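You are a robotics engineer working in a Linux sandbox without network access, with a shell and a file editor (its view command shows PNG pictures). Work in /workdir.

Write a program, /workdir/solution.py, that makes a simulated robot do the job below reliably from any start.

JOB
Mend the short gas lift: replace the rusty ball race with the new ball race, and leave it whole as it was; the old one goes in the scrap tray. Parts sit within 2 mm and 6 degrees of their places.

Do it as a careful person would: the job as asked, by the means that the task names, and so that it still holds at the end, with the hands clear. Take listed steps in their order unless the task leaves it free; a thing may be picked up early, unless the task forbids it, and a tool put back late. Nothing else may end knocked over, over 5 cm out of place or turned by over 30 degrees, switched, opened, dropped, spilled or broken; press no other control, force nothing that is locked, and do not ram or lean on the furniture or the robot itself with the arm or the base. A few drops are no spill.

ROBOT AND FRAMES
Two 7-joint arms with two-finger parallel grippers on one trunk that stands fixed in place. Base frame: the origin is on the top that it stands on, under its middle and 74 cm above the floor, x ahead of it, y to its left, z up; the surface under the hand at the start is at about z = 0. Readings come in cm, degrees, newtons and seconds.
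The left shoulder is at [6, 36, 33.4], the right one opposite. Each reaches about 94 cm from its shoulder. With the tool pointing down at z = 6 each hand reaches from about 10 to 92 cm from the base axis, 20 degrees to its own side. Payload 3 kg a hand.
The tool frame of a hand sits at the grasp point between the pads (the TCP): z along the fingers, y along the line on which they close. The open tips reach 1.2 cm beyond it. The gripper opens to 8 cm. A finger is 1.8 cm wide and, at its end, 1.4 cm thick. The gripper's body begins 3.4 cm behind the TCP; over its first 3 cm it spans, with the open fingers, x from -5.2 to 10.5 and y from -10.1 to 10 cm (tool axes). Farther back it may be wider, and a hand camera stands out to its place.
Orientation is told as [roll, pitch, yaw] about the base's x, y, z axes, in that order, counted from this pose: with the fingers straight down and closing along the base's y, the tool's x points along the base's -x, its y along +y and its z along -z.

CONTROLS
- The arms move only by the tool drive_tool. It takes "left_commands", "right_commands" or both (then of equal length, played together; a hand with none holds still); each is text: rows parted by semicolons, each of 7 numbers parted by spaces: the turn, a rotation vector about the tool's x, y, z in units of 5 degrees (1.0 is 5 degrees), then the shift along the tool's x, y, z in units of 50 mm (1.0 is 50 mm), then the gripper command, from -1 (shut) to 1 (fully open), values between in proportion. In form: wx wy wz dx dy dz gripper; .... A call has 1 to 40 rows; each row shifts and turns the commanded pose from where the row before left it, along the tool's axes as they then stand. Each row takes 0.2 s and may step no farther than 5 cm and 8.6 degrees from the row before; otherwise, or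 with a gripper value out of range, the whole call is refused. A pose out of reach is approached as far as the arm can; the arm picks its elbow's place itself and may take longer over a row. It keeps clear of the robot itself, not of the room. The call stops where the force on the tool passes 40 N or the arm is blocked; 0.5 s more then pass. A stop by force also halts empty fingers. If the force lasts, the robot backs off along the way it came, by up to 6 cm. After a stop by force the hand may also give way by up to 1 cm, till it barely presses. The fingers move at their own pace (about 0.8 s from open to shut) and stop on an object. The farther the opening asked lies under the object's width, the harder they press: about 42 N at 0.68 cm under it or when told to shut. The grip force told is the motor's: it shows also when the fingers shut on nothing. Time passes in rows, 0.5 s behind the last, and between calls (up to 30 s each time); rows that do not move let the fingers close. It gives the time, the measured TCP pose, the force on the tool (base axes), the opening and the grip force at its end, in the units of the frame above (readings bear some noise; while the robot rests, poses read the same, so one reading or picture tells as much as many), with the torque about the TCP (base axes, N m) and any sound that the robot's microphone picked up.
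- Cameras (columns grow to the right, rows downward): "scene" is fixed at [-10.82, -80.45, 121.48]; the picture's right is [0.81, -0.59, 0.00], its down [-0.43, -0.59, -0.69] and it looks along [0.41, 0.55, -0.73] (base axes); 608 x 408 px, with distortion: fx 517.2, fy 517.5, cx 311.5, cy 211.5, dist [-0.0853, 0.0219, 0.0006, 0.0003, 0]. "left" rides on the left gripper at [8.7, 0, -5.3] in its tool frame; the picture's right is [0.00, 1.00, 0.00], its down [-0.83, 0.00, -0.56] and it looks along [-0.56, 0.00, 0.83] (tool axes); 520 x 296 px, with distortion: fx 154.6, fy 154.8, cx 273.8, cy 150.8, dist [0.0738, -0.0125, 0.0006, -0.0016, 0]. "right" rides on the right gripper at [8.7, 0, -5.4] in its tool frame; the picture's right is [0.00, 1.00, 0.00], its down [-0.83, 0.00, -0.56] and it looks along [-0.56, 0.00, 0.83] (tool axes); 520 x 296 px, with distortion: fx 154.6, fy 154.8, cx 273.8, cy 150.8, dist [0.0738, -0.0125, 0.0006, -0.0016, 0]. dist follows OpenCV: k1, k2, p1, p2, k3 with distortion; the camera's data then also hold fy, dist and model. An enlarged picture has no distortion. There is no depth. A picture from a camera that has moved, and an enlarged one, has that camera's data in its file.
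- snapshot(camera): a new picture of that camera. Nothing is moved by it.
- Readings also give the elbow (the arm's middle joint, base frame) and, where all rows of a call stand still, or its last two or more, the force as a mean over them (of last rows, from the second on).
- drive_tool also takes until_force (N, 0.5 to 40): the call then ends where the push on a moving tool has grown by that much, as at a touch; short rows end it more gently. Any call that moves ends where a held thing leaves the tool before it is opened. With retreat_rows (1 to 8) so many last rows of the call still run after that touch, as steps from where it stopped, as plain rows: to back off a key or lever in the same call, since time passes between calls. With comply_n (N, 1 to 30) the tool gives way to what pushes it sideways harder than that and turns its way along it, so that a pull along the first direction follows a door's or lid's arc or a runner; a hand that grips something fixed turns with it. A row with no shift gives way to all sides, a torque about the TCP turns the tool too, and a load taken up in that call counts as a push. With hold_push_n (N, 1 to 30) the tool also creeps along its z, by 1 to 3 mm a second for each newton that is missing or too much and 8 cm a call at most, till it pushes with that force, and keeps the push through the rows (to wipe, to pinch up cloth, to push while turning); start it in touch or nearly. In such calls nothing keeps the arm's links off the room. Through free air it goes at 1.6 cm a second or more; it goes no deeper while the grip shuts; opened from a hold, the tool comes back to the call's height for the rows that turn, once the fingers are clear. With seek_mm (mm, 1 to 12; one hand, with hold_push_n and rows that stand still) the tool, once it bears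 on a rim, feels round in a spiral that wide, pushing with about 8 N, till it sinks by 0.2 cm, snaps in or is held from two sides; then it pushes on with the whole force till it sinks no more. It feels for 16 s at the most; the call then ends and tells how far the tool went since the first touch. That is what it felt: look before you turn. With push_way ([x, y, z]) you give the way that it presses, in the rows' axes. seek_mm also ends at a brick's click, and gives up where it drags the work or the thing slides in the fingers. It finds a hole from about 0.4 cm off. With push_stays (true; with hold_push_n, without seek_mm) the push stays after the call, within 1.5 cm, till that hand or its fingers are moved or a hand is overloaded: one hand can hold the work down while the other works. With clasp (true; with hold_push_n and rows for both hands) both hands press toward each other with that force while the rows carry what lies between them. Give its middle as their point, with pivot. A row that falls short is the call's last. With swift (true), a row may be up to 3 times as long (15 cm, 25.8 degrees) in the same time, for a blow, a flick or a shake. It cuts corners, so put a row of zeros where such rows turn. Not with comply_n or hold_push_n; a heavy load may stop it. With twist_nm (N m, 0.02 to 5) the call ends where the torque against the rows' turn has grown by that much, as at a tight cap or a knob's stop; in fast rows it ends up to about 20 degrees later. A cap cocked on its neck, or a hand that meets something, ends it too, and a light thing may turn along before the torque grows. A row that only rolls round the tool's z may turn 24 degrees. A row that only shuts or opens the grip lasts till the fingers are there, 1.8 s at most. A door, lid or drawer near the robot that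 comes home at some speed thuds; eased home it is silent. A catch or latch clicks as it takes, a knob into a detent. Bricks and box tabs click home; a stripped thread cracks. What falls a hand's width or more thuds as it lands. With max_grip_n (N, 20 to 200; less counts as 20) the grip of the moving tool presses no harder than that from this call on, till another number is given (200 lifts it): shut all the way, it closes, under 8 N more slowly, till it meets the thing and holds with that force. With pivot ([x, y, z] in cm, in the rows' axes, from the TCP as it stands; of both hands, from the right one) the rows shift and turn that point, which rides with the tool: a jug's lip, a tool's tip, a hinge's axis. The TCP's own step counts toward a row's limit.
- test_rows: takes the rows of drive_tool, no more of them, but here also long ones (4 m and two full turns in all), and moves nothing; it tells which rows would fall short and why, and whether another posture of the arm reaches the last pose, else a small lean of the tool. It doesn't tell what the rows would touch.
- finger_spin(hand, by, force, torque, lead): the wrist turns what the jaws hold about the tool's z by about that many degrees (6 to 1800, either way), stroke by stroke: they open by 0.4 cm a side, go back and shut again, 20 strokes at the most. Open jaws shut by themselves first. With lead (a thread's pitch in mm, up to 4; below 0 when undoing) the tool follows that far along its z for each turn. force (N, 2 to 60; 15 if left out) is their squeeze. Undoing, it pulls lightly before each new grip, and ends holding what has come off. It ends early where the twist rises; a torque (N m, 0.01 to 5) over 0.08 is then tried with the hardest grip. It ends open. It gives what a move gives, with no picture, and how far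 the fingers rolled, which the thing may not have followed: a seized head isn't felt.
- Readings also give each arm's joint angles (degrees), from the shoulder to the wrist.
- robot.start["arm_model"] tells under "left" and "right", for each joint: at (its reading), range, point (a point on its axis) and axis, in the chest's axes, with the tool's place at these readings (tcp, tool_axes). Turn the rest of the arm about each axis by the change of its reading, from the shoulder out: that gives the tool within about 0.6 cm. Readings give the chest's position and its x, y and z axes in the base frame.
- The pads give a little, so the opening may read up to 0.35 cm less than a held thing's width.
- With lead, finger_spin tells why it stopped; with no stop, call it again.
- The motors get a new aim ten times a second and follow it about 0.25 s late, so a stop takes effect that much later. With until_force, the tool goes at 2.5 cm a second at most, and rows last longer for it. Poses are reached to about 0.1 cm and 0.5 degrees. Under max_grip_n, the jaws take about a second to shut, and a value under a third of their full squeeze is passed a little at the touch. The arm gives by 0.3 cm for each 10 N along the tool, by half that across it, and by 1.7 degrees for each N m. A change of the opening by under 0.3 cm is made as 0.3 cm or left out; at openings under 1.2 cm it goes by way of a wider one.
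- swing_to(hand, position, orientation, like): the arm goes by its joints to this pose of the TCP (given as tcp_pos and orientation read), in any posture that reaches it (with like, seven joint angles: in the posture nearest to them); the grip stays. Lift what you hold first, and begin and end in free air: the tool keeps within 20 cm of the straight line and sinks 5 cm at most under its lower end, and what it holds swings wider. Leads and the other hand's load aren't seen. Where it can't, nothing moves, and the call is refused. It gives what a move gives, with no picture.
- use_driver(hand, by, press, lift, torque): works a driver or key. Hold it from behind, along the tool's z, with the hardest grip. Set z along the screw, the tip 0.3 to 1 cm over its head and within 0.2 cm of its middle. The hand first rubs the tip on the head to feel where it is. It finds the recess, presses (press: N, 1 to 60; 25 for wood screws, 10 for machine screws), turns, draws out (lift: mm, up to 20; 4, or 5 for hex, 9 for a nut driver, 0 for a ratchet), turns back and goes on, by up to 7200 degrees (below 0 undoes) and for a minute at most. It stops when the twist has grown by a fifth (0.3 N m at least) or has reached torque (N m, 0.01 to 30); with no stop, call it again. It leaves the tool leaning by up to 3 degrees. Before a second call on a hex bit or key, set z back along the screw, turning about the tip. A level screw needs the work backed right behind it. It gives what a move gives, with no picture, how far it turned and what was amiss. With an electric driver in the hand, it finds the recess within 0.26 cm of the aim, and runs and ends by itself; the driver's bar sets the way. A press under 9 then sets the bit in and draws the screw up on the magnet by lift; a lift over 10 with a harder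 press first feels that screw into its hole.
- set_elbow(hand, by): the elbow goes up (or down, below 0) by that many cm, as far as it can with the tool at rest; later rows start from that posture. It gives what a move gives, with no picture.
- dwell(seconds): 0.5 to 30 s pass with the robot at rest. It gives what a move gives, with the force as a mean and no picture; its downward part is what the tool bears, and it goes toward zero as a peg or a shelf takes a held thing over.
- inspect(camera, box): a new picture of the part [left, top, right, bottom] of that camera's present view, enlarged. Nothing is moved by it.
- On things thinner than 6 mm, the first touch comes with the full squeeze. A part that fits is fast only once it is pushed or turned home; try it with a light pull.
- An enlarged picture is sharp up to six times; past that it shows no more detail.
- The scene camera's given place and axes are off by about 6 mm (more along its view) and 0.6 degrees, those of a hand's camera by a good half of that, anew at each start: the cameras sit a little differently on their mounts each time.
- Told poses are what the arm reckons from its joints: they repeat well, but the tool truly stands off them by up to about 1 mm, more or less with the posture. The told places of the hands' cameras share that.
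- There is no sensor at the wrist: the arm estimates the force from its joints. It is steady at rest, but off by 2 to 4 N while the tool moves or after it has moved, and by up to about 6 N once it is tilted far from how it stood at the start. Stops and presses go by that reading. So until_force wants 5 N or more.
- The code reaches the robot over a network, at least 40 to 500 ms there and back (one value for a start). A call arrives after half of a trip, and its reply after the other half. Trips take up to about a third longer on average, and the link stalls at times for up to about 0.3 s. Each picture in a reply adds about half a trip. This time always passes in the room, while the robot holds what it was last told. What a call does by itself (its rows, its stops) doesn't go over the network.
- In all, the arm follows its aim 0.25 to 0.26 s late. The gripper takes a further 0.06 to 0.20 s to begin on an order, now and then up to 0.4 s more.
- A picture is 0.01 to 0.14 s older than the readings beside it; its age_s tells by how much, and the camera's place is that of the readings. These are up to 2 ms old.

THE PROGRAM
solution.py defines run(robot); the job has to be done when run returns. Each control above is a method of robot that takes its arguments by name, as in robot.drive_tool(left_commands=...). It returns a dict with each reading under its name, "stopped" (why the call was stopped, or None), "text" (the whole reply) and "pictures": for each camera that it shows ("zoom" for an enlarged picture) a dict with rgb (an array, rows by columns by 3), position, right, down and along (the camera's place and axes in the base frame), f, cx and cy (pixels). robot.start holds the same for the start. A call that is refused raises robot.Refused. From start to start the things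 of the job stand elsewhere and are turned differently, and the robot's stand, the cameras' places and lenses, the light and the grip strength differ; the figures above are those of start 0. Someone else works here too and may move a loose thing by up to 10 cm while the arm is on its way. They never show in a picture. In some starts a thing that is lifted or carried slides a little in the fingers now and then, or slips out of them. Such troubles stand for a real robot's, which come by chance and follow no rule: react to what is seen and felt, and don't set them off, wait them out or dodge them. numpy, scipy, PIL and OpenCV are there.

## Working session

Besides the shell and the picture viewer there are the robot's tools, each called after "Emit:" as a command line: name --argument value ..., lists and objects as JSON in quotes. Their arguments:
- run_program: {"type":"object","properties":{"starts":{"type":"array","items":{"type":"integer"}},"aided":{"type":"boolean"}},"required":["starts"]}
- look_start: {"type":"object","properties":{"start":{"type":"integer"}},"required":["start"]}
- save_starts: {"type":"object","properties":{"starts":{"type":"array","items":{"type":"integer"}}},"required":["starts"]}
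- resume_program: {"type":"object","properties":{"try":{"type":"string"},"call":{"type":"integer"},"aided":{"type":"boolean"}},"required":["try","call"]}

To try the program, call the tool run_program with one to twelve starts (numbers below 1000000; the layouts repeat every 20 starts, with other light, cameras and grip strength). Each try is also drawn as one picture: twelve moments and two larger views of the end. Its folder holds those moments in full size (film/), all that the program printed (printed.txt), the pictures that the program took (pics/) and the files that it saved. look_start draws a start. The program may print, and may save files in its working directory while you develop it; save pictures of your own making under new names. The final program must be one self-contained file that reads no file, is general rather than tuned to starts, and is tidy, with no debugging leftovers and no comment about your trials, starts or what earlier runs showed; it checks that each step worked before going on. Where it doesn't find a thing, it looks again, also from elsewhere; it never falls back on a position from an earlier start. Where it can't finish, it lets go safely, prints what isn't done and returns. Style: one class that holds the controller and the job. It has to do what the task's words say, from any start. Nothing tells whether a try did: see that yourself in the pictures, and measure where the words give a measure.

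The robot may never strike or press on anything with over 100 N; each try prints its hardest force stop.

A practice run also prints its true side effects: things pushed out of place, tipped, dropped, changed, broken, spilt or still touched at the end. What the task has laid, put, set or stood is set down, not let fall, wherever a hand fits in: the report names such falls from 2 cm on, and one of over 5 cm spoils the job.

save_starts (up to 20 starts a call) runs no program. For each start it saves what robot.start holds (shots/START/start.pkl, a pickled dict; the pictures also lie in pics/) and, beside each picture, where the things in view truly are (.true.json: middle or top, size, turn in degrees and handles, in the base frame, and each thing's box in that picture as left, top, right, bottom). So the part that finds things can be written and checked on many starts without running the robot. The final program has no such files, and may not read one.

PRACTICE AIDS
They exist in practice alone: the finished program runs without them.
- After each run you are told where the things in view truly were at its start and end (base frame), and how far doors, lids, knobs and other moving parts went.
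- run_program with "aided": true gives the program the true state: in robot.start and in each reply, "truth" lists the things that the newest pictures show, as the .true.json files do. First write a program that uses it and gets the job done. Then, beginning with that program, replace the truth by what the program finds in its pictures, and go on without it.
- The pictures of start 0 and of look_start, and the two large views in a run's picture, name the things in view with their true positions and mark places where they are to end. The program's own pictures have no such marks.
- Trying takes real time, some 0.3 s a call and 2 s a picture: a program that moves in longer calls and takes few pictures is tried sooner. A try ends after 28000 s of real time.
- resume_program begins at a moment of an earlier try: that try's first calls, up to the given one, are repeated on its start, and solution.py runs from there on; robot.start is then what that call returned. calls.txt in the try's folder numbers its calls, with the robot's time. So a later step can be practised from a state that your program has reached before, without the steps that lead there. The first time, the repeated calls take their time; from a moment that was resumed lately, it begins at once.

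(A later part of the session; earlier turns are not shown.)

```bash
cd /workdir && cat job.py | sed -n 420,1100p
```

```text
                for taken in others if part is not TRAY else ():
                    scores[np.linalg.norm(centre + shifts - taken, axis=1) < 1.6] = 0
                matches.append((scores.max(), centre + shifts[scores.argmax()], axis))
        return sorted(matches, key=lambda match: -match[0])

    def fit(self, view, part, guesses, span, rise, loose=False):
        """The pose of a part near one of the guesses, or None; a loose part's axis is fitted too.

        Its merit is its likeness plus the share of its edges that were met.
        """
        best, stiffness = None, np.r_[0, 0, 1 / rise, [0.3 if loose else 100] * 3]
        starts = [match[1:] for match in self.match(view, part, guesses, span, rise)[:3] if match[0] > 0.15]
        for centre, axis in starts + guesses[:1] if starts else ():
            shape = self.shape_of(view, part, centre, axis)
            if len(shape.points) < 20:
                continue
            turn, shift, met = self.align([shape], centre, np.zeros(3), stiffness)
            centre, axis = centre + shift, turn @ axis
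            score = self.likeness(self.shape_of(view, part, centre, axis), part.colour, np.zeros((1, 3)))[0]
            in_range = min(abs(centre[2] - guess[2]) for guess, _ in guesses) < rise + 0.1
            if in_range and score > 0.2 and score + met > (best.merit if best else 0.85):
                best = SimpleNamespace(centre=centre, axis=axis, merit=score + met)
        return best

    def examine(self, part, guesses, span, rise, loose=False):
        """Fits a part that is in plain view in a new picture of it."""
        radius = np.hypot(self.width(part), self.height(part)) / 2 + span
        pose = self.fit(self.look(guesses[0][0], radius), part, guesses, span, rise, loose)
        return pose if pose and pose.merit > (1.15 if part in BULKY else 1.0) else None

    def calibrate(self):
        """Finds how the hand camera really sits from the finger pads, open and shut."""
        shapes = []
        for opening in (0, 8):
            self.set_opening(opening)
            tcp, axes = self.tool_pose()
            jaw = np.array([0, self.readings["left_grip_width"] / 2, 0])
            edges = np.add(PAD_EDGES, jaw)
            inside = np.concatenate([np.linspace(*edge, 8) - [0, 0.12, 0] for edge in edges[:2]])
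            for side in (axes, axes * [1, -1, 1]):
                view = self.look(tcp + side @ (jaw + [0.4, 0.4, 0]), 2.2)
                outline = self.straight_edges(tcp + edges @ side.T, 0.045)
                shapes.append(self.shape(view, *outline, tcp + inside @ side.T))
        shifts = np.array(list(product(np.arange(-1.2, 1.21, 0.1), repeat=3)))
        scores = sum(self.likeness(shape, BLACK, shifts) for shape in shapes)
        turn, shift, met = self.align(shapes, view.eye, shifts[scores.argmax()],
                                      np.r_[0, 0, 0, 1.5, 1.5, 1.5], (10, 5, 3, 2))
        if met > 0.55:
            self.mount_turn, self.mount_shift = view.axes @ turn @ view.axes.T, view.axes @ shift
        return met > 0.55

    # -------------------------------------------------------------- finding

    @staticmethod
    def headings(step, turn=360):
        """Level directions, those nearest to straight ahead first."""
        angles = np.radians(sorted(np.arange(-turn / 2, turn / 2, step), key=abs))
        return [np.array([np.cos(angle), np.sin(angle), 0]) for angle in angles]

    def rests(self, part, point, tilts=(0,)):
        """The (centre, axis) of each way in which a thing may rest on a point."""
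        half = self.height(part) / 2
        if part is TRAY:
            return [(point + half * UP, heading) for heading in self.headings(7.5, 180)]
        if part is not TUBE:
            return [(point + half * UP, UP)]
        lying = [np.cos(tilt) * heading + np.sin(tilt) * UP
                 for tilt, heading in product(np.radians(tilts), self.headings(10))]
        return ([(point + half * UP, axis) for axis in (UP, -UP)]
                + [(point + (self.width(part) / 2 + half * abs(axis[2])) * UP, axis) for axis in lying])

    def spot(self, part, level, rise):
        """Looks for a thing that rests at about this level anywhere under the hand."""
        point, tried = np.r_[self.aim[:2] + [2, 0], level], []
        matches = self.match(self.look(point, 13), part, self.rests(part, point)[::2], (12, 20), rise)
        for score, centre, _ in matches:
            if score > 0.1 and len(tried) < 3 and all(np.linalg.norm(centre - old) > 5 for old in tried):
                tried.append(centre)
                guesses = self.rests(part, np.r_[centre[:2], level], (0, 16, -16))
                pose = self.examine(part, guesses, 2, rise + 1, part in BULKY)
                if pose:
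                    return pose
        return None

    def find(self, part):
        """Looks for a loose thing where it was last seen, then all over the bench."""
        lookouts = LOOKOUTS
        if part in self.places:
            last = self.places[part].centre[:2]
            if self.travel(last) and self.still_there(part):
                return self.places[part]
            lookouts = [last - [2, 0], *sorted(LOOKOUTS, key=lambda lookout: np.linalg.norm(lookout - last))]
        for lookout in lookouts:
            pose = self.travel(lookout) and self.spot(part, self.rod_tip[2] - LIFT_HEIGHT, 1)
            if pose:
                self.places[part] = pose
                return pose
        raise RuntimeError(f"the {part.name} was not found")

    def find_lift(self):
        calibrated = False
        for lookout in LOOKOUTS:
            if self.swing(np.r_[lookout, LOOKOUT_HEIGHT]):
                calibrated = calibrated or self.calibrate()
                cap = calibrated and self.spot(CAP, LIFT_HEIGHT, 3)
                if cap:
                    self.rod_tip = cap.centre - (CAP.seat + self.height(CAP) / 2) * UP
                    return
        raise RuntimeError("the gas lift was not found")

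    def seated(self, part):
        """The centre of a part that is in its place on the rod."""
        return self.rod_tip + (part.seat + self.height(part) / 2) * UP

    def top_part(self, stack):
        """How many of these parts a look shows to be on the rod, and the pose of the uppermost."""
        tolerance = 0.3 if self.rod_sightings else 1.2
        view = self.look(self.rod_tip - 1.5 * UP, 2.8 + tolerance)
        best, best_merit = (0, None), 0
        for count, part in enumerate(stack, 1):
            pose = self.fit(view, part, [(self.seated(part), UP)], tolerance, tolerance)
            if pose and np.linalg.norm(pose.centre - self.seated(part)) < 1.6 * tolerance:
                merit = pose.merit - 0.5 * (part is TUBE)  # the tube shows under other parts too
                if merit > best_merit:
                    best, best_merit = (count, pose), merit
        return best

    def read_stack(self, stack):
        """Goes over the lift and tells its uppermost part, out of this stack, and that part's pose."""
        expected = min([len(stack)] + [index for index, part in enumerate(stack) if part in self.places])
        count, pose = 0, None
        for attempt, offset in enumerate(((0, 0, 0), (0, 0, 0), (-2, 2, 0), (2, -2, 0))):
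            if attempt == 1:
                self.sweep_rod()
            self.travel(self.rod_tip + offset)
            count, pose = max((count, pose), self.top_part(stack), key=lambda sighting: sighting[0])
            if count >= expected:
                break
        if not count:
            raise RuntimeError("the parts on the rod could not be made out")
        self.places.pop(stack[count - 1], None)
        return stack[count - 1], pose

    # ------------------------------------------------------------ the bench

    def survey(self, target=None):
        """Maps the heights of the bench from one wide picture, leaving out the target thing."""
        view, level = self.look(), self.rod_tip[2] - LIFT_HEIGHT
        cells = np.dstack([BENCH, np.full(BENCH.shape[:2], level)])
        pixels = self.project(view, cells)
        seen = self.in_frame(view, cells) & (pixels[..., 1] < view.middle[1] + 0.3 * view.f)
        colours = self.sample(view.colours, pixels)
        board, on_board = self.map_board(colours, seen)
        on_table, walls = self.map_table(colours, seen & ~board)
        self.floor = np.where(seen, level * board, np.nan)
        self.relief = np.where(board, level + on_board, on_table)
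        if target:
            reach = np.hypot(self.width(target), self.height(target)) / 2 + 1
            self.relief[self.distances(self.places[target].centre) < reach] = -np.inf
        self.relief[walls > 0] = walls[walls > 0]
        self.map_tower(self.rod_tip, 2.6 if TUBE in self.places else 3.7, self.rod_tip[2] + 2)
        for part, pose in self.places.items():
            if part not in (target, self.held, TRAY):
                margin = 1.2 if part is TUBE else 0.3
                top = pose.centre[2] + self.height(part) / 2
                self.map_tower(pose.centre, self.width(part) / 2 + margin, top + margin)

    def map_board(self, colours, seen):
        """The cells that the kit's board covers, and the heights of what is on it."""
        board = np.zeros(seen.shape, np.uint8)
        wood = seen & self.is_colour(colours, WOOD) & (colours[..., 1] - colours[..., 2] > 0.25)
        if wood.sum() < 300:
            return board > 0, 0
        brightness, red, blue = cv2.split(colours - np.median(colours[wood], axis=0))
        bare = seen & (np.abs(red - blue) < 0.13) & (brightness > -0.7)
        _, labels, stats, _ = cv2.connectedComponentsWithStats(bare.astype(np.uint8))
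        areas = stats[1:, cv2.CC_STAT_AREA]
        pieces = np.isin(labels, 1 + np.nonzero(areas > 0.2 * areas.max())[0])
        cv2.fillConvexPoly(board, cv2.convexHull(cv2.findNonZero(pieces.astype(np.uint8))), 1)
        return board > 0, np.minimum(2 * self.depth_in(~bare), 2.6)

    def map_table(self, colours, seen):
        """The heights of small things on the dark table, and those of the walls and the leaflet."""
        darker = seen & (colours[..., 0] < np.median(colours[seen][:, 0]))
        contrast = colours - np.median(colours[darker], axis=0)
        things = seen & np.any(np.abs(contrast) > (0.7, 0.2, 0.2), axis=-1)
        bright = seen & (contrast[..., 0] > 0.33) & (BENCH[..., 0] > 20)
        upright = cv2.morphologyEx(bright.astype(np.uint8), cv2.MORPH_OPEN, np.ones((3, 9), np.uint8))
        upright = cv2.morphologyEx(upright, cv2.MORPH_CLOSE, np.ones((1, 21), np.uint8))
        slopes = np.where((BENCH > OPEN_SPACE + 12).any(axis=-1), 50, 1.4)  # the leaflet leans back
        return 2 * self.depth_in(things), CELL * np.cumsum(slopes * np.maximum.accumulate(upright), axis=0)

    def map_tower(self, centre, radius, top):
        near = self.distances(centre) < radius
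        self.relief[near] = np.maximum(self.relief[near], top)

    @staticmethod
    def depth_in(mask):
        """How far each cell of the map lies inside a mask."""
        return CELL * cv2.distanceTransform(mask.astype(np.uint8), cv2.DIST_L2, 5)

    @staticmethod
    def distances(point):
        return np.linalg.norm(BENCH - point[:2], axis=-1)

    def sunk(self, points):
        """How far, in all, points lie under the heights of the map; infinite if one lies deep."""
        cells = np.rint((points[:, :2] - BENCH[0, 0]) / CELL).astype(int)
        heights = self.relief[tuple(np.clip(cells, 0, np.array(self.relief.shape) - 1).T)]
        depths = np.maximum(heights - points[:, 2] - 0.5, 0)
        return depths.sum() if depths.max() < 3 else np.inf

    def crowding(self, position, axes, opening, limit=np.inf):
        """How far hand and wrist would run into things at a pose; infinite if it cannot be used."""
        fingers = [(x, side * (opening / 2 + y), z) for x in (-0.9, 0.9) for side in (1, -1)
                   for y, z in ((0.2, TIP), (1.4, TIP), (2.4, -1), (4, -2.5))]
        overlap = self.sunk(position + np.r_[HAND_BODY, fingers] @ axes.T)
        failed = any(np.linalg.norm(position - place) < 2 and np.abs(axes - turned).max() < 0.4
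                     for place, turned in self.failed_poses)
        if failed or overlap >= limit:
            return np.inf
        for height in np.linspace(self.travel_height(axes), position[2], 3):
            angles = self.posture(np.r_[position[:2], height], axes)
            if angles is None:
                return np.inf
        joints = self.arm_pose("left", angles)[2]
        (elbow, _), (wrist, hinge) = joints[3], joints[5]
        balls = np.array([wrist, wrist + 7 * hinge, (2 * wrist + elbow) / 3 + 4 * hinge])
        under = np.array([(x, y, -np.sqrt(37 - x * x - y * y))
                          for x, y in product(range(-6, 7, 2), repeat=2) if x * x + y * y < 37])
        return overlap + self.sunk((balls[:, None] + under).reshape(-1, 3))

    def roomiest(self, point, poses, opening):
        """The first pose with most room, of (axes, TCP from the point) pairs; None if none will do."""
        best, least = None, np.inf
        for pose in poses:
            crowding = self.crowding(point + pose[1], pose[0], opening, least)
            if crowding < least:
                best, least = pose, crowding
        return best

    def free_place(self, radius, near, options, keep_off=()):
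        """The bare spot nearest to `near`, best on the board, where one of the options has room.

        An option is a list of hand poses, each the tool's axes and the TCP from the spot.
        Gives the spot and the option's first pose.
        """
        room = sum(self.depth_in((self.floor == level) & (self.relief == self.floor))
                   for level in (0, np.nanmax(self.floor)))
        cost = self.distances(near) + 25 * (self.floor == 0)
        left, right = (self.robot.start["arm_model"][hand]["point"][0] for hand in ("left", "right"))
        usable = (room > radius) & (self.distances(left) < 72)
        for centre, distance in [(left, 32), (right, 32), *keep_off]:
            usable &= self.distances(centre) > distance
        tried = np.zeros_like(usable)
        for cell in np.argwhere(usable)[np.argsort(cost[usable])]:
            if not tried[tuple(cell)]:
                spot = np.r_[BENCH[tuple(cell)], self.floor[tuple(cell)]]
                tried |= self.distances(spot) < 1.1
                for poses in options:
                    if all(self.crowding(spot + reach, axes, self.width(self.held) + 1.2, 0.1) < 0.1
                           for axes, reach in poses):
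                        return spot, poses[0]
        raise RuntimeError(f"there is no room to put the {self.held.name} down")

    # ------------------------------------------------------------- handling

    def holding(self):
        """Whether a part is still between the fingers; a lost one is expected under the hand."""
        if self.held and self.readings["left_grip_width"] < self.width(self.held) - 0.65:
< truncated lines 271-352 >
...own on a free spot; False if it is not seen standing there."""
        part = self.held
        near = self.rod_tip + (TUBE_PLACE if part is TUBE else RING_PLACE)
        for _ in range(4):
            self.travel(self.aim)
            self.survey()
            spot, (axes, reach) = self.free_place(self.width(part) / 2 + 0.8, near,
                                                  [[(DOWNWARD, self.upright_reach(part))]], self.keep_off(part))
            if self.put_down(spot + reach, axes):
                self.expect(part, spot)
                return self.still_there(part)
            if not self.held:
                return False
        raise RuntimeError(f"the {part.name} could not be set down")

    def still_there(self, part):
        """Looks whether a thing is about where it was, and notes its exact pose."""
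        last, bulky = self.places[part], part in BULKY
        pose = self.examine(part, [(last.centre, last.axis)], 1.5, 2 if bulky else 1, bulky)
        self.places[part] = pose or last
        return pose is not None

    @staticmethod
    def from_above(heading):
        """The tool's axes with the fingers down and the hand turned to a heading."""
        return np.column_stack([-heading, np.cross(UP, heading), -UP])

    @staticmethod
    def leaning(side, toward, lean):
        """The tool's axes for coming from a side, the hand leaning one way and its camera the other."""
        cos, sin = np.cos(np.radians(lean)), np.sin(np.radians(lean))
        x, z = sin * side - cos * toward, -cos * side - sin * toward
        return np.column_stack([x, np.cross(z, x), z])

    def drag(self, part):
        """Draws a part that cannot be gripped toward the open bench with the shut fingertips."""
        pose = self.places[part]
        if part is TUBE:
            across = np.cross(UP, pose.axis) / np.hypot(*pose.axis[:2])
            ways, top, ahead = (across, -across), self.width(part) / 2, -0.6
        else:
            ways, top, ahead = self.headings(30), self.height(part) / 2, 0.6
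        inward = self.rod_tip + TUBE_PLACE - pose.centre
        poses = []
        for way, lean, flip in product(sorted(ways, key=lambda way: -way @ inward), (20, 35, 45), (-1, 1)):
            axes = self.leaning(UP, way, lean)
            poses.append((axes * [flip, flip, 1], top * UP + ahead * way - axes @ [-0.8, 0, TIP], way))
        best = self.roomiest(pose.centre, poses, 0)
        if best is None:
            raise RuntimeError(f"the hand cannot get to the {part.name}")
        axes, reach, way = best
        self.set_opening(0)
        if not self.close_in(part, axes, reach, 0):
            self.failed_poses.append((pose.centre + reach, axes))
            return
        self.move(self.places[part].centre + reach - 0.8 * UP, speed=1, guard=6)
        self.move(self.aim + 6 * way, speed=15 if part is TUBE else 4)
        self.places[part].centre += 4 * way

    def tube_grip(self, axis, side, end, lean):
        """The tool's axes, and the TCP from the tube's centre, to grip it leaning toward an end."""
        return self.leaning(side, end * axis, lean), (3.0 * end if lean else 0) * axis, end, lean

    def turn_tube(self):
        """Brings a fallen tube a step nearer to standing on its open end."""
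        pose, half = self.places[TUBE], self.height(TUBE) / 2
        if pose.axis[2] < -0.7:
            grips = [self.tube_grip(pose.axis, side, -1, 45) for side in self.headings(30)]
        else:
            side = UP - pose.axis[2] * pose.axis
            grips = [self.tube_grip(pose.axis, side / np.linalg.norm(side), end, lean)
                     for end, lean in ((1, 45), (1, 0), (-1, 0), (-1, 45))]
        best = self.roomiest(pose.centre, grips, 7.5)
        if best is None:
            return self.drag(TUBE)
        axes, reach, end, lean = best
        if not self.pick_up(TUBE, axes, reach, 7.5):
            return
        if (end, lean) == (1, 45):
            radius, lift = 3.3, half * UP
            options = [[self.tube_grip(UP, side, 1, 45), (DOWNWARD, self.upright_reach(TUBE) - lift)]
                       for side in self.headings(30)]
        else:
            radius, lift = half + 1, self.width(TUBE) / 2 * UP
            options = [[self.tube_grip(axis, UP, end, lean), self.tube_grip(axis, UP, 1, 45)]
                       for axis in self.headings(30)]
        options = [[(grip[0], grip[1] + lift) for grip in grips] for grips in options]
        near = self.rod_tip + TUBE_PLACE
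        spot, (axes, reach) = self.free_place(radius, near, options, self.keep_off(TUBE))
        if self.put_down(spot + reach, axes):
            self.expect(TUBE, spot)
        elif self.held:
            self.park()

    def fetch(self, part):
        """Finds a loose part and picks it up upright, with the hand turned so that it has room."""
        reach = self.upright_reach(part) - self.height(part) / 2 * UP
        grips = [(self.from_above(heading), reach) for heading in self.headings(15)]
        opening = self.width(part) + 1.2
        for _ in range(12):
            pose = self.find(part)
            self.travel(pose.centre)
            self.survey(part)
            if part is TUBE and pose.axis[2] < 0.9:
                self.turn_tube()
            elif best := self.roomiest(pose.centre, grips, opening):
                return self.pick_up(part, *best, opening)
            elif part is TUBE:
                break
            else:
                self.drag(part)
        raise RuntimeError(f"the {part.name} could not be picked up")

    def repark(self, part):
        """Moves a loose part to a spot where it is out of the way."""
        if not any(self.fetch(part) and self.park() for _ in range(4)):
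            raise RuntimeError(f"the {part.name} could not be parked")

    # -------------------------------------------------------------- the rod

    def take_off(self, part, trim):
        """Grips the uppermost part, `trim` higher than usual, and lifts it off the rod."""
        self.set_opening(self.width(part) + 1.2)
        target = self.rod_tip + (part.seat + part.grip + trim + TIP) * UP
        if self.grasp(part, target):
            self.move_to_height(target[2] + 2.15, speed=1.5 if part is CAP else 4)
            if part is TUBE:
                self.rock()
            self.move_to_height(self.travel_height(DOWNWARD) + (3.5 if part is TUBE else 0))
        return self.holding()

    def came_alone(self):
        """Whether what lay under the part that was just lifted is still on the rod."""
        stack = WORN[:WORN.index(self.held)]
        return self.top_part(stack)[0] in (len(stack), 0)

    def sweep_rod(self):
        """Runs the nearly shut fingers down along the rod, so that a ring that hangs on it drops."""
        self.set_opening(1.4)
        if self.travel(self.rod_tip):
            self.feel_down(self.seated(LOWER_WASHER) + TIP * UP)

    def rock(self):
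        """Rocks the half-lifted tube a little, so that a washer that clings in it stays on the rod."""
        rows = [np.r_[angle, 0, 0, 0, 0, 0] for angle in (1.25, 1.25, -2.5, -2.5, 1.25, 1.25)]
        self.drive(rows, pivot=[0, 0, 8.5])

    def held_offset(self):
        """The held part's centre from the TCP, in line with its hole; None if it sits too crooked."""
        part, tcp = self.held, self.tool_pose()[0]
        centre = tcp - self.upright_reach(part) + self.height(part) / 2 * UP
        sags, leans = ((0, 1, 2), (0, 3, -3)) if part is TUBE else ((0,), (0, 10, -10))
        guesses = [(centre - sag * UP, Rotation.from_euler("y", lean, degrees=True).apply(UP))
                   for sag, lean in product(sags, leans)]
        pose = self.examine(part, guesses, 1.2, 0.8 if part is TUBE else 0.3, loose=True)
        if not pose or np.degrees(np.arccos(pose.axis[2])) > (2 if part is TUBE else 12):
            return None
        to_hole = self.height(part) / (2 if part is TUBE else -2)
        return pose.centre + to_hole * (pose.axis - UP) - tcp

    def thread(self):
        """Lowers the held part over the rod onto its seat and lets go of it there."""
        part, self.snapped = self.held, False
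        for _ in range(3):
            offset = self.held_offset() if self.travel(self.rod_tip) and self.holding() else None
            if offset is None:
                return False
            target = self.seated(part) - offset
            self.move(np.r_[target[:2], target[2] - part.seat + 0.8], speed=4)
            if self.slide_down(target):
                if part is CAP:
                    self.press_home()
                self.release(self.width(part) + 1.2)
                self.back_off()
                self.places.pop(part, None)
                return True
        return False

    def slide_down(self, target):
        """Pushes the held part down the rod, harder each time that it sticks; True once it is seated."""
        for force in (6, 9, 12, 15):
            self.move(target - 0.5 * UP, speed=2.5 if self.held is TUBE else 1.5, guard=force)
            if not self.holding():
                return False
            if self.tool_pose()[0][2] < target[2] + 0.3:
                return True
        return False

    def press_home(self):
        """Presses the cap down until it is heard to snap on."""
        for force in (14, 20, 25, 30):
            if not self.snapped:
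                self.drive([np.zeros(6)] * 6, hold_push_n=force)

    def back_off(self):
        self.move_to_height(self.aim[2] + 3.5, speed=5)
        self.aim = self.tool_pose()[0]

    # -------------------------------------------------------------- the job

    def get_ready(self):
        self.swing(RIGHT_HAND_REST, hand="right")
        self.find_lift()
        self.find(NEW_RACE)
        self.find(TRAY)

    def remove(self, part):
        """Takes the uppermost part off the rod and, unless it is the rusty race, parks it."""
        trim = 0
        for attempt in range(6):
            if not self.take_off(part, trim):
                trim -= 0.05
            elif attempt < 3 and not self.came_alone():
                print(f"More than the {part.name} came off the rod; putting it back.")
                self.thread()
                trim += 0.07
            if self.holding() and (part is OLD_RACE or self.park()):
                return
            if self.read_stack(WORN)[0] is not part:
                if part is TUBE:
                    self.repark(TUBE)
                return
        raise RuntimeError(f"the {part.name} could not be taken off the rod")

    def strip(self):
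        """Takes everything over the lower thrust washer off the rod, ending with the rusty race."""
        for part in WORN[:0:-1]:
            top, pose = self.read_stack(WORN)
            if top is part:
                self.rod_sightings.append(self.rod_tip + pose.centre - self.seated(part))
                self.rod_tip = np.median(self.rod_sightings, axis=0)
                self.remove(part)
            elif (part, top) == (UPPER_WASHER, OLD_RACE):
                print(f"The {part.name} has gone with the tube; uncovering it.")
                self.expect(part, self.places[TUBE].centre - self.height(TUBE) / 2 * UP)
                self.repark(TUBE)
            else:
                raise RuntimeError(f"the {top.name} is uppermost, not the {part.name}")

    def in_tray(self):
        """Looks whether the rusty race lies in the tray."""
        race, tray = self.find(OLD_RACE), self.find(TRAY)
        offset = race.centre - tray.centre
        return (abs(offset @ tray.axis) < self.width(TRAY) / 2 - 1
                and abs(offset @ np.cross(UP, tray.axis)) < TRAY_WIDTH / 2 - 1)

    def lay_in_tray(self):
        """Lays the held rusty race in the middle of the tray, the fingers opening along its length."""
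        tray = self.find(TRAY)
        self.survey(TRAY)
        floor = (TRAY_FLOOR - self.height(TRAY) / 2) * UP
        reach, opening = floor + self.upright_reach(OLD_RACE), self.width(OLD_RACE) + 1
        poses = [(self.from_above(heading), reach) for heading in self.headings(15)
                 if abs(heading @ tray.axis) < 0.5]
        best = self.roomiest(tray.centre, poses, opening)
        if best is None:
            raise RuntimeError("the hand cannot get into the tray")
        axes = best[0]
        if not self.close_in(TRAY, axes, reach, opening):
            self.failed_poses.append((tray.centre + reach, axes))
        elif self.holding() and self.set_down(self.places[TRAY].centre + reach):
            self.expect(OLD_RACE, self.places[TRAY].centre + floor)

    def scrap(self):
        """Sees to it that the rusty race lies in the scrap tray."""
        for _ in range(8):
            if self.holding():
                self.lay_in_tray()
            elif self.in_tray():
                return
            else:
                self.fetch(OLD_RACE)
        raise RuntimeError("the rusty race could not be laid in the tray")

    def build(self):
        """Puts the new race and all that belongs over it on the rod."""
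        for _ in range(24):
            top, _ = self.read_stack(MENDED)
            if top is CAP:
                return
            if self.fetch(MENDED[MENDED.index(top) + 1]) and not self.thread():
                if self.holding():
                    self.park()
                else:
                    self.sweep_rod()
        raise RuntimeError("the lift could not be put together")

    def secure_cap(self):
        """Presses the cap on with the fingertips if it has not been heard to snap on yet."""
        if not self.snapped:
            self.sweep_rod()
            self.press_home()
            self.back_off()
        if not self.snapped:
            raise RuntimeError("the cap was not heard to snap on")

    def withdraw(self):
        """Sets down whatever is still held and takes the hand clear of the work."""
        try:
            if self.holding():
                self.park()
        except (RuntimeError, self.robot.Refused):
            self.move_to_height(0, speed=2.5, guard=6)
            self.release(8)
        self.move_to_height(LOOKOUT_HEIGHT)

    def run(self):
        steps = [("find the lift, the new race and the tray", self.get_ready),
                 ("take the lift apart", self.strip),
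                 ("put the rusty race in the scrap tray", self.scrap),
                 ("put the lift together with the new race", self.build),
                 ("press the cap home", self.secure_cap),
                 ("check that the rusty race is still in the tray", self.scrap)]
        try:
            while steps:
                steps[0][1]()
                print(f"Done: {steps.pop(0)[0]}.")
        except (RuntimeError, self.robot.Refused) as trouble:
            print(f"Stopping, as {trouble}.")
            for name, _ in steps:
                print(f"Not done: {name}.")
        self.withdraw()


def run(robot):
    GasLiftJob(robot).run()
```

```bash
cd /workdir && cat dbg.py stress.py; cat lg.sh sh.sh; ls runs | tail -15; ls runs/035_start235
```

```text
# ---- practice harness (never part of the final program) ----
import time as _time
np.set_printoptions(suppress=True)
class Debug(GasLiftJob):
    n = 0
    def log(self, *a):
        print('t=%.1f' % self.readings['time'], *a)
    def call(self, control, **k):
        try: r = super().call(control, **k)
        except self.robot.Refused as e:
            self.log('REFUSED', control, np.round(k.get('position', 0), 1), np.round(k.get('orientation', 0)), e); raise
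        self.calls = getattr(self, 'calls', 0) + 1
        if control != 'inspect':
            L = self.readings; hd = [l for l in r['text'].split('\n') if l.startswith('heard')]
            st = (r.get('stopped') or ''); st = 'TOUCH' if "row's line" in st else st[:130]
            self.log('#%d' % self.calls, control[:5], L['left_tcp_pos'], L['left_orientation'], 'F', L['left_wrist_force'], 'w', L['left_grip_width'], 'q', *np.round(L['left_joint angles']).astype(int), {a: b for a, b in k.items() if a in ('until_force', 'hold_push_n')} or '', st, *hd)
        return r
    def develop(self, p):
        v = super().develop(p); self.n += 1; v.n = self.n; v.rgb = p['rgb']
        import pickle
        pickle.dump(dict({k: x for k, x in p.items() if k != 'rgb'}, mount=(self.mount_turn, self.mount_shift), truth=self.readings.get('truth'), tcp=self.readings['left_tcp_pos'], ori=self.readings['left_orientation'], w=self.readings['left_grip_width']), open('v%03d.pkl' % self.n, 'wb'))
        cv2.imwrite('v%03d.png' % self.n, p['rgb'][:, :, ::-1]); return v
    def true(self, part, near):
        name = part.name.replace('upper ', '').replace('lower ', '')
        c = sorted([t for t in self.readings.get('truth') or [] if t['name'] == name], key=lambda t: np.linalg.norm(t['centre'] - near))
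        return c[0] if c else None
    def align(self, *a, **k):
        r = super().align(*a, **k); self.met = r[2]; return r
    def match(self, view, part, guesses, span, rise):
        t = _time.time(); R = super().match(view, part, guesses, span, rise); r = R[0]; self.score = r[0]; self.met = -1
        if np.ndim(span): self.log('  scan v%03d' % view.n, part.name, round(r[0], 2), r[1].round(1), r[2].round(2), '%.1fs' % (_time.time() - t))
        return R
    def fit(self, view, part, guesses, span, rise, loose=False):
        p = super().fit(view, part, guesses, span, rise, loose)
        import pickle
        with open('fits.pkl', 'ab') as f: pickle.dump((view.n, part.name, guesses, span, rise, loose, p and p.centre), f)
        if p:
            t = self.true(part, p.centre)
            self.log('  fit v%03d' % view.n, part.name, p.centre.round(2), p.axis.round(3) if loose else '', 'merit %.2f met %.2f' % (p.merit, self.met), 'ERR %s tilt %s' % ((p.centre - t['centre']).round(2), t['tilt']) if t else '')
        elif self.score >= 0.2 or span > 0.3: self.log('  nofit v%03d' % view.n, part.name, 'score %.2f met %.2f' % (self.score, self.met))
        return p
    def drag(self, part):
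        self.log('DRAG', part.name); super().drag(part)
    def sweep_rod(self):
        self.log('SWEEP'); super().sweep_rod()
    def survey(self, target=None):
        super().survey(target)
        im = np.dstack([np.clip(self.relief, 0, 10) * 25, np.nan_to_num(self.floor, nan=-0.4) * 100 + 60, np.clip(self.relief, 0, 25) * 10]).clip(0, 255).astype(np.uint8)
        cv2.imwrite('map%03d.png' % self.n, im)
    def calibrate(self):
        r = super().calibrate(); self.log('  calibrated', r, round(self.met, 2), self.mount_shift.round(2)); return r
def run(robot):
    try:
        Debug(robot).run()
    except Exception:
        import traceback; print(traceback.format_exc())
    print('\n' * 2600)


# ---- forced drops, to practise recovery (never part of the final program) ----
RATE = {'outer tube': 0.25}; OTHER_RATE = 0.0; MAX_DROPS = 1
class Stress(Debug):
    drops = 0
    def call(self, control, **k):
        if not hasattr(self, 'rng'): self.rng = np.random.default_rng(int(self.robot.start['pictures']['scene']['rgb'].sum()))
        if self.held and self.drops < MAX_DROPS and self.readings['left_grip_width'] > 1 and self.opening == 0 and not set(k) & {'until_force', 'hold_push_n', 'pivot'}:
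            rows = None
            if control == 'drive_tool':
                rows = [np.array(r.split(), float) for r in k['left_commands'].split(';')]
                if not np.abs(rows)[:, :6].any(): rows = None
            elif control == 'swing_to' and np.allclose(k['orientation'], self.readings['left_orientation'], atol=2):
                way = np.array(k['position']) - self.aim; n = int(np.linalg.norm(way) / 3) + 1
                rows = [np.r_[0, 0, 0, way @ self.aim_axes / n / 5, -1]] * n
            if rows and (self.held is not TUBE or control == 'swing_to' or np.linalg.norm(self.aim[:2] - self.rod_tip[:2]) > 3) and self.rng.random() < RATE.get(self.held.name, OTHER_RATE) * (0.2 * len(rows) + 0.5):
                at = int(self.rng.integers(len(rows))); rows = [r.copy() for r in rows[:at + 2]]
                for r in rows[at:]: r[6] = min((self.width(self.held) + 1) / 4 - 1, 1)
                self.drops += 1
                super().call('drive_tool', left_commands=';'.join(' '.join('%.5f' % v for v in r) for r in rows))
                self.log('FORCED DROP', self.held.name, self.readings['left_tcp_pos'])
                if np.linalg.norm(self.tool_pose()[0] - self.rod_tip) < 2 or self.tool_pose()[0][2] < 11.5 * (self.held is TUBE) or (self.held is TUBE and self.tool_pose()[0][2] < 23):
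                    super().call('drive_tool', left_commands='0 0 0 0 0 -0.5 %.3f' % rows[-1][6])
                r = super().call('drive_tool', left_commands='0 0 0 0 0 0 -1')
                r['stopped'] = 'the held thing left the tool'
                return r
        return super().call(control, **k)
    def take_off(self, part, trim):
        if QUICK and self.drops and part is UPPER_WASHER: raise RuntimeError('the practice ends here')
        return super().take_off(part, trim)
QUICK = True
def run(robot):
    try:
        Stress(robot).run()
    except Exception:
        import traceback; print(traceback.format_exc())
    print('\n' * 2600)
#!/bin/bash
# lg.sh RUN : the noteworthy lines of a run
for d in runs/$1*; do echo "== $d"; grep -v '^$' $d/printed.txt | grep -v ' fit v\| drive .* q [-0-9 ]* *\({.*}\)\? *\(TOUCH\)\? *\(heard: pop\|heard: snap\)\?$\| swing .* q [-0-9 ]*$\|is on the rod\|^Done\|^Not done\|slipped out\|nofit\|calibrated True\|scan v00[579]' | sed 's/stopped in row [0-9]* (left hand)://; s/; the commanded pose is now the measured one//' | cut -c1-200; done
#!/bin/bash
# sh.sh DIR T0 T1 : log lines between two times
awk -v a=$2 -v b=$3 '/^t=/{t=substr($1,3)+0} t>=a && t<=b && NF' runs/$1/printed.txt | sed 's/stopped in row [0-9]* (left hand)://; s/; the commanded pose is now the measured one//; s/until_force/uf/' | cut -c1-${4:-190}
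034_start207
034_start208
034_start214
034_start215
034_start219
035_start220
035_start221
035_start222
035_start225
035_start227
035_start228
035_start230
035_start234
035_start235
035_start239
calls.txt
film
film.png
fits.pkl
map013.png
map017.png
map021.png
map025.png
map026.png
map027.png
map028.png
map029.png
map030.png
map031.png
map032.png
pics
printed.txt
solution.py
v001.pkl
v001.png
v002.pkl
v002.png
v003.pkl
v003.png
v004.pkl
v004.png
v005.pkl
v005.png
v006.pkl
v006.png
v007.pkl
v007.png
v008.pkl
v008.png
v009.pkl
v009.png
v010.pkl
v010.png
v011.pkl
v011.png
v012.pkl
v012.png
v013.pkl
v013.png
v014.pkl
v014.png
v015.pkl
v015.png
v016.pkl
v016.png
v017.pkl
v017.png
v018.pkl
v018.png
v019.pkl
v019.png
v020.pkl
v020.png
v021.pkl
v021.png
v022.pkl
v022.png
v023.pkl
v023.png
v024.pkl
v024.png
v025.pkl
v025.png
v026.pkl
v026.png
v027.pkl
v027.png
v028.pkl
v028.png
v029.pkl
v029.png
v030.pkl
v030.png
v031.pkl
v031.png
v032.pkl
v032.png
```

```bash
cd /workdir && sed -n 686,775p job.py
```

```text
    def holding(self):
        """Whether a part is still between the fingers; a lost one is expected under the hand."""
        if self.held and self.readings["left_grip_width"] < self.width(self.held) - 0.65:
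            self.set_opening(0)
            if self.readings["left_grip_width"] < 0.1:
                print(f"The {self.held.name} has slipped out of the fingers.")
                self.expect(self.held, np.r_[self.aim[:2], self.rod_tip[2] - LIFT_HEIGHT])
                self.held = None
        return self.held is not None

    def expect(self, part, point):
        """Notes that a part should stand on a point."""
        self.places[part] = SimpleNamespace(centre=point + self.height(part) / 2 * UP, axis=UP)

    def release(self, opening):
        self.held = None
        self.set_opening(opening)

    def feel_down(self, target):
        """Goes over a point and gently down to it; False if something is in the way."""
        self.move(np.r_[target[:2], self.aim[2]], speed=4)
        if self.move(target + 0.4 * UP, speed=2.5, guard=8):
            self.move(target, speed=0.7, guard=8)
        return self.tool_pose()[0][2] < target[2] + 0.3

    def grasp(self, part, target):
        """Comes down on a part from above and shuts the fingers at the TCP `target`."""
        if not self.feel_down(target):
            return False
        self.set_opening(0)
        if not -0.65 < self.readings["left_grip_width"] - self.width(part) < 0.15:
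            self.set_opening(self.width(part) + 1.2)
            return False
        self.held = part
        return True

    def close_in(self, part, axes, reach, opening):
        """Brings the hand down to just over a loose part, looking at it again on the way."""
        pose = self.places[part]
        guard = 10 if self.crowding(pose.centre + reach, axes, opening) or axes[2, 2] > -0.95 else None
        if not self.travel(pose.centre + reach, axes):
            return False
        for gap in {TUBE: (11, 4.5), TRAY: (11,)}.get(part, (9, 2.5 + self.height(part) / 2)):
            if not (self.move(self.places[part].centre + reach + gap * UP, guard=guard) and self.still_there(part)):
                return False
        return True

    def pick_up(self, part, axes, reach, opening):
        """Grips a loose part with the TCP at `reach` from its centre."""
        self.set_opening(opening)
        if not (self.close_in(part, axes, reach, opening) and self.grasp(part, self.places[part].centre + reach)):
            self.failed_poses.append((self.places[part].centre + reach, axes))
        return self.held is part

    def set_down(self, target):
        """Lowers the held part until it rests, with the TCP at about `target`, and lets go."""
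        guard = 10 if self.aim_axes[2, 2] > -0.95 else None
        sag = 2.5 if self.held is TUBE else 1.5  # how far it may have slid down in the fingers
        touched = self.move(target + (sag + 0.5) * UP, guard=guard) and not self.move(target - UP, speed=1, guard=6)
        if not (self.holding() and touched) or self.aim[2] > target[2] + sag:
            return False
        self.release(self.width(self.held) + 1)
        self.move_to_height(self.aim[2] + 4.5, speed=5)
        return True

    def put_down(self, target, axes):
        """Carries the held part to where the TCP is at `target`, and sets it down there."""
        if self.travel(target, axes) and self.holding() and self.set_down(target):
            return True
        if self.holding():
            self.failed_poses.append((target, axes))
        return False

    def upright_reach(self, part):
        """From under a standing part to the TCP that holds it."""
        return (TIP + (part.grip if part in (TUBE, CAP) else 0.03)) * UP

    def keep_off(self, part):
        """The (centre, distance) pairs that a parked part has to keep to leave the others free."""
        return [(pose.centre, 18 if part is TUBE and other in (TRAY, NEW_RACE, UPPER_WASHER)
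                 else (self.width(part) + self.width(other)) / 2 + 2)
                for other, pose in self.places.items() if other is not part]

    def park(self):
        """Sets the held part down on a free spot; False if it is not seen standing there."""
        part = self.held
        near = self.rod_tip + (TUBE_PLACE if part is TUBE else RING_PLACE)
        for _ in range(4):
            self.travel(self.aim)
```

```bash
cd /workdir && ./sh.sh 035_start235 100 175 230; grep -n "" runs/035_start235/calls.txt | sed -n 85,110p | cut -c1-300
```

```text
t=103.0 #64 swing [34.46, 9.01, 26.58] [0.0, 0.0, -0.1] F [-0.4, -1.1, 0.7] w 3.26 q 42 -22 1 152 0 50 43  
t=107.0 #65 drive [34.51, 9.0, 4.06] [-0.1, 0.0, -0.1] F [-0.6, 1.2, 0.8] w 3.26 q 42 16 1 156 -2 8 45  
t=110.4 #66 drive [34.53, 9.01, 2.16] [0.0, 0.0, -0.1] F [-1.5, -0.1, 0.2] w 3.1 q 42 20 1 154 -3 6 45 {'uf': 6} TOUCH
t=111.7 #67 drive [34.54, 9.01, 2.15] [0.0, 0.0, -0.1] F [-1.5, 0.0, 0.2] w 4.42 q 42 20 1 154 -3 6 45  
t=113.6 #68 drive [34.51, 9.03, 6.62] [-0.1, -0.1, -0.1] F [0.3, -0.7, -0.8] w 4.42 q 41 10 2 157 -2 13 44  
t=113.6   fit v022 nylon washer [35.46  9.05  1.1 ]  merit 1.63 met 0.06 ERR [ 0.06 -0.05  0.  ] tilt 0
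t=116.0 #70 drive [34.49, 9.06, 8.67] [-0.1, -0.1, -0.1] F [0.3, -0.2, -0.5] w 4.42 q 41 6 2 157 -1 16 44  
t=118.1 #71 drive [34.5, 8.98, 26.51] [0.0, -0.1, -0.1] F [-0.4, 0.2, 0.2] w 4.42 q 40 -22 4 152 2 50 42  
t=120.4 #72 swing [32.02, -17.09, 26.45] [0.0, 0.0, -0.1] F [-1.9, 1.5, 0.4] w 4.42 q 62 11 1 114 0 54 64  
t=120.4   fit v023 outer tube [ 32.03 -17.06  15.47]  merit 1.43 met 0.79 ERR [ 0.03 -0.06 -0.03] tilt 0
t=122.8 #74 drive [32.03, -17.06, 26.46] [-0.1, 0.0, -0.1] F [-1.9, 1.5, 0.5] w 6.21 q 62 11 2 114 0 54 64  
t=123.9 #75 drive [32.03, -17.06, 26.46] [-0.1, 0.0, -0.1] F [-1.9, 1.5, 0.6] w 6.21 q 62 11 2 114 0 54 64  
t=127.6 #76 drive [32.04, -17.05, 19.92] [0.0, 0.0, -0.1] F [-0.9, 0.8, 0.9] w 6.21 q 62 17 2 117 -1 46 64 {'uf': 8} 
t=129.2 #77 drive [32.06, -17.07, 19.57] [-0.1, 0.0, -0.1] F [-1.5, 0.9, 0.0] w 6.21 q 62 17 2 118 -1 46 64 {'uf': 8} 
t=131.2 #78 drive [32.06, -17.07, 19.57] [-0.1, 0.0, -0.1] F [-1.4, 0.9, -0.1] w 4.77 q 62 17 2 118 -1 46 64  
t=132.8 #79 drive [32.0, -17.02, 21.74] [-0.1, 0.0, -0.1] F [-0.8, -1.0, -2.0] w 4.77 q 62 15 2 117 -1 48 64  
t=134.9 #80 drive [32.0, -17.05, 21.69] [0.1, 0.0, -0.1] F [-0.5, -0.3, -2.3] w 4.77 q 62 15 2 117 -1 48 64  
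t=137.3 #81 drive [32.04, -17.01, 31.08] [0.1, 0.0, -0.1] F [-0.3, -0.4, -0.7] w 4.8 q 61 8 3 111 -1 61 64  
t=139.1 #83 drive [32.04, -17.02, 31.08] [0.1, 0.0, -0.1] F [-0.4, -0.4, -0.8] w 4.8 q 61 8 3 111 -1 61 64  
t=140.9 #85 drive [32.03, -17.02, 31.08] [0.1, 0.0, -0.1] F [-0.5, -0.4, -0.9] w 4.8 q 61 8 3 111 -1 61 64  
t=142.0 #86 drive [32.04, -17.02, 31.08] [0.1, 0.0, -0.1] F [-0.4, -0.4, -0.9] w 4.8 q 61 8 3 111 -1 61 64  
t=143.8 #88 drive [32.03, -17.02, 31.08] [0.1, 0.0, -0.1] F [-0.4, -0.4, -0.9] w 4.8 q 61 8 3 111 -1 61 64  
t=144.8 #89 drive [32.03, -17.02, 31.08] [0.1, 0.0, -0.1] F [-0.4, -0.6, -0.8] w 4.8 q 61 8 3 111 -1 61 64  
t=146.5 #91 drive [32.04, -17.02, 31.08] [0.1, 0.0, -0.1] F [-0.3, -0.5, -0.8] w 4.8 q 61 8 3 111 -1 61 64  
t=147.6 #92 drive [32.04, -17.02, 31.08] [0.1, 0.0, -0.1] F [-0.4, -0.6, -0.8] w 4.8 q 61 8 3 111 -1 61 64  
t=149.4 #94 drive [32.03, -17.02, 31.08] [0.1, 0.0, -0.1] F [-0.4, -0.6, -0.8] w 4.8 q 61 8 3 111 -1 61 64  
Stopping, as the outer tube could not be set down.
Not done: take the lift apart.
Not done: put the rusty race in the scrap tray.
Not done: put the lift together with the new race.
Not done: press the cap home.
Not done: check that the rusty race is still in the tray.
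t=150.5 #95 drive [32.03, -17.02, 31.08] [0.1, 0.0, -0.1] F [-0.4, -0.5, -0.8] w 4.8 q 61 8 3 111 -1 61 64  
t=152.2 #97 drive [32.04, -17.02, 31.08] [0.1, 0.0, -0.1] F [-0.3, -0.5, -0.8] w 4.8 q 61 8 3 111 -1 61 64  
t=153.3 #98 drive [32.03, -17.02, 31.08] [0.1, 0.0, -0.1] F [-0.2, -0.5, -0.8] w 4.8 q 61 8 3 111 -1 61 64  
t=155.2 #100 drive [32.04, -17.02, 31.08] [0.1, 0.0, -0.1] F [-0.2, -0.5, -0.8] w 4.8 q 61 8 3 111 -1 61 64  
t=156.3 #101 drive [32.03, -17.02, 31.08] [0.1, 0.0, -0.1] F [-0.2, -0.4, -0.8] w 4.8 q 61 8 3 111 -1 61 64  
t=158.2 #103 drive [32.04, -17.02, 31.08] [0.1, 0.0, -0.1] F [-0.2, -0.5, -0.8] w 4.8 q 61 8 3 111 -1 61 64  
t=159.3 #104 drive [32.04, -17.02, 31.08] [0.1, 0.0, -0.1] F [-0.2, -0.5, -0.9] w 4.8 q 61 8 3 111 -1 61 64  
t=161.1 #106 drive [32.03, -17.02, 31.08] [0.1, 0.0, -0.1] F [-0.2, -0.5, -0.9] w 4.8 q 61 8 3 111 -1 61 64  
t=167.1 #107 drive [32.06, -17.11, 19.58] [0.1, 0.0, -0.1] F [-0.8, 0.9, -1.2] w 4.8 q 61 17 3 117 -2 46 65 {'uf': 6} TOUCH
t=168.5 #108 drive [32.03, -17.04, 19.57] [0.1, 0.0, -0.1] F [-1.0, 0.9, 0.7] w 8.0 q 61 17 3 117 -2 46 65  
t=171.1 #109 drive [32.04, -17.08, 31.03] [0.1, 0.0, -0.1] F [-0.7, 0.7, 0.2] w 8.0 q 60 9 4 111 -1 61 64  
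85:85 140.9 s drive_tool
86:86 142.0 s drive_tool
87:87 142.4 s inspect
88:88 143.8 s drive_tool
89:89 144.8 s drive_tool
90:90 145.2 s inspect
91:91 146.5 s drive_tool
92:92 147.6 s drive_tool
93:93 148.0 s inspect
94:94 149.4 s drive_tool
95:95 150.5 s drive_tool
96:96 150.8 s inspect
97:97 152.2 s drive_tool
98:98 153.3 s drive_tool
99:99 153.8 s inspect
100:100 155.2 s drive_tool
101:101 156.3 s drive_tool
102:102 156.7 s inspect
103:103 158.2 s drive_tool
104:104 159.3 s drive_tool
105:105 159.6 s inspect
106:106 161.1 s drive_tool
107:107 167.1 s drive_tool
108:108 168.5 s drive_tool
109:109 171.1 s drive_tool
```

```bash
cd /workdir && head -8 runs/035_start235/printed.txt | cut -c1-220; head -4 runs/035_start235/calls.txt; for d in runs/035_*; do echo $d; head -2 $d/printed.txt | cut -c1-160; done
```

```text
t=2.1 #1 swing [25.94, -6.0, 43.99] [0.0, -0.1, -0.1] F [1.3, 0.1, -0.7] w 8.0 q 62 -17 2 122 1 76 64  
t=4.0 #2 drive [25.99, -5.98, 43.98] [-0.1, 0.0, -0.1] F [1.2, 0.1, -0.7] w 0.0 q 62 -17 2 122 1 76 64  
t=7.0 #5 drive [25.99, -5.99, 43.97] [-0.1, 0.0, -0.1] F [1.2, 0.1, -0.6] w 7.97 q 62 -17 2 122 1 76 64  
t=7.0   calibrated True 1.0 [ 0.19  0.53 -0.07]
t=7.0   scan v005 retaining cap 0.6 [ 31.9 -17.2  22.2] [0. 0. 1.] 0.1s
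t=7.0   fit v006 retaining cap [ 32.24 -17.19  21.94]  merit 1.63 met 0.91 ERR [ 0.24 -0.19 -0.06] tilt 0
t=11.8 #10 swing [25.95, -5.98, 26.41] [0.0, 0.0, -0.1] F [-0.5, -0.5, 0.6] w 7.97 q 60 -9 4 140 1 49 64  
t=11.8   scan v007 new ball race 0.61 [24.3 -4.2  1.1] [0. 0. 1.] 0.1s
1 2.1 s swing_to
2 4.0 s drive_tool
3 4.4 s inspect
4 4.9 s inspect
runs/035_start220
t=1.6 #1 swing [25.96, -6.02, 43.96] [-0.1, -0.1, 0.2] F [0.2, 0.3, 0.5] w 8.0 q 62 -17 2 122 1 76 64  
t=3.1 #2 drive [25.94, -6.02, 43.96] [-0.1, 0.1, 0.2] F [0.2, 0.3, 0.6] w 0.0 q 62 -17 2 122 1 76 64  
runs/035_start221
t=1.8 #1 swing [25.95, -5.96, 43.95] [0.3, -0.3, 0.1] F [0.6, -0.1, -0.3] w 8.01 q 62 -17 3 121 0 76 64  
t=3.6 #2 drive [25.99, -6.02, 44.03] [-0.1, -0.1, 0.2] F [0.3, -0.3, 0.2] w 0.0 q 62 -17 2 121 1 76 64  
runs/035_start222
t=2.0 #1 swing [25.94, -5.97, 44.02] [0.1, -0.1, -0.2] F [0.5, 0.4, 1.4] w 8.0 q 62 -17 2 121 1 76 64  
t=3.6 #2 drive [25.97, -5.98, 44.01] [0.1, 0.0, -0.2] F [0.5, 0.6, 1.1] w 0.0 q 62 -17 2 121 1 76 64  
runs/035_start225
t=2.0 #1 swing [25.96, -5.97, 44.01] [0.0, -0.1, 0.0] F [0.0, -1.0, 0.5] w 7.99 q 62 -17 2 121 1 76 64  
t=3.4 #2 drive [25.98, -5.97, 44.0] [0.0, 0.0, 0.0] F [0.0, -1.0, 0.5] w 0.0 q 62 -17 2 121 1 76 64  
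runs/035_start227
t=2.0 #1 swing [25.96, -6.02, 44.02] [-0.2, -0.3, 0.2] F [-1.2, -0.7, 0.3] w 8.0 q 62 -18 3 122 1 76 64  
t=3.4 #2 drive [26.01, -6.01, 44.0] [-0.1, 0.0, 0.2] F [-0.8, -0.7, -0.4] w 0.0 q 62 -17 3 121 1 76 64  
runs/035_start228
t=1.9 #1 swing [25.97, -5.99, 44.04] [0.1, -0.2, 0.2] F [0.5, 0.2, 0.2] w 7.99 q 62 -17 2 121 0 76 64  
t=3.5 #2 drive [25.99, -6.0, 44.02] [0.1, -0.1, 0.2] F [0.4, 0.2, 0.2] w 0.0 q 62 -17 2 121 1 76 64  
runs/035_start230
t=1.8 #1 swing [25.93, -6.04, 44.04] [0.2, -0.2, 0.2] F [0.5, -1.9, 0.0] w 8.01 q 62 -17 2 121 0 76 64  
t=3.5 #2 drive [25.99, -6.03, 44.02] [0.2, 0.0, 0.1] F [0.3, -1.1, 0.1] w 0.0 q 62 -17 2 121 1 76 64  
runs/035_start234
t=1.8 #1 swing [25.98, -6.04, 43.97] [0.0, -0.1, 0.0] F [1.2, 0.0, 3.0] w 7.99 q 62 -17 2 121 1 76 64  
t=3.4 #2 drive [25.98, -6.04, 43.96] [0.0, 0.0, 0.0] F [1.1, 0.0, 2.9] w 0.0 q 62 -17 2 121 1 76 64  
runs/035_start235
t=2.1 #1 swing [25.94, -6.0, 43.99] [0.0, -0.1, -0.1] F [1.3, 0.1, -0.7] w 8.0 q 62 -17 2 122 1 76 64  
t=4.0 #2 drive [25.99, -5.98, 43.98] [-0.1, 0.0, -0.1] F [1.2, 0.1, -0.7] w 0.0 q 62 -17 2 122 1 76 64  
runs/035_start239
t=1.8 #1 swing [25.94, -5.99, 44.03] [0.0, -0.3, 0.2] F [-1.6, 1.2, 0.6] w 8.01 q 62 -18 2 122 0 76 64  
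t=3.6 #2 drive [25.99, -5.98, 44.03] [0.0, -0.1, 0.2] F [-1.4, 0.7, 0.6] w 0.0 q 62 -17 2 121 1 76 64  
```

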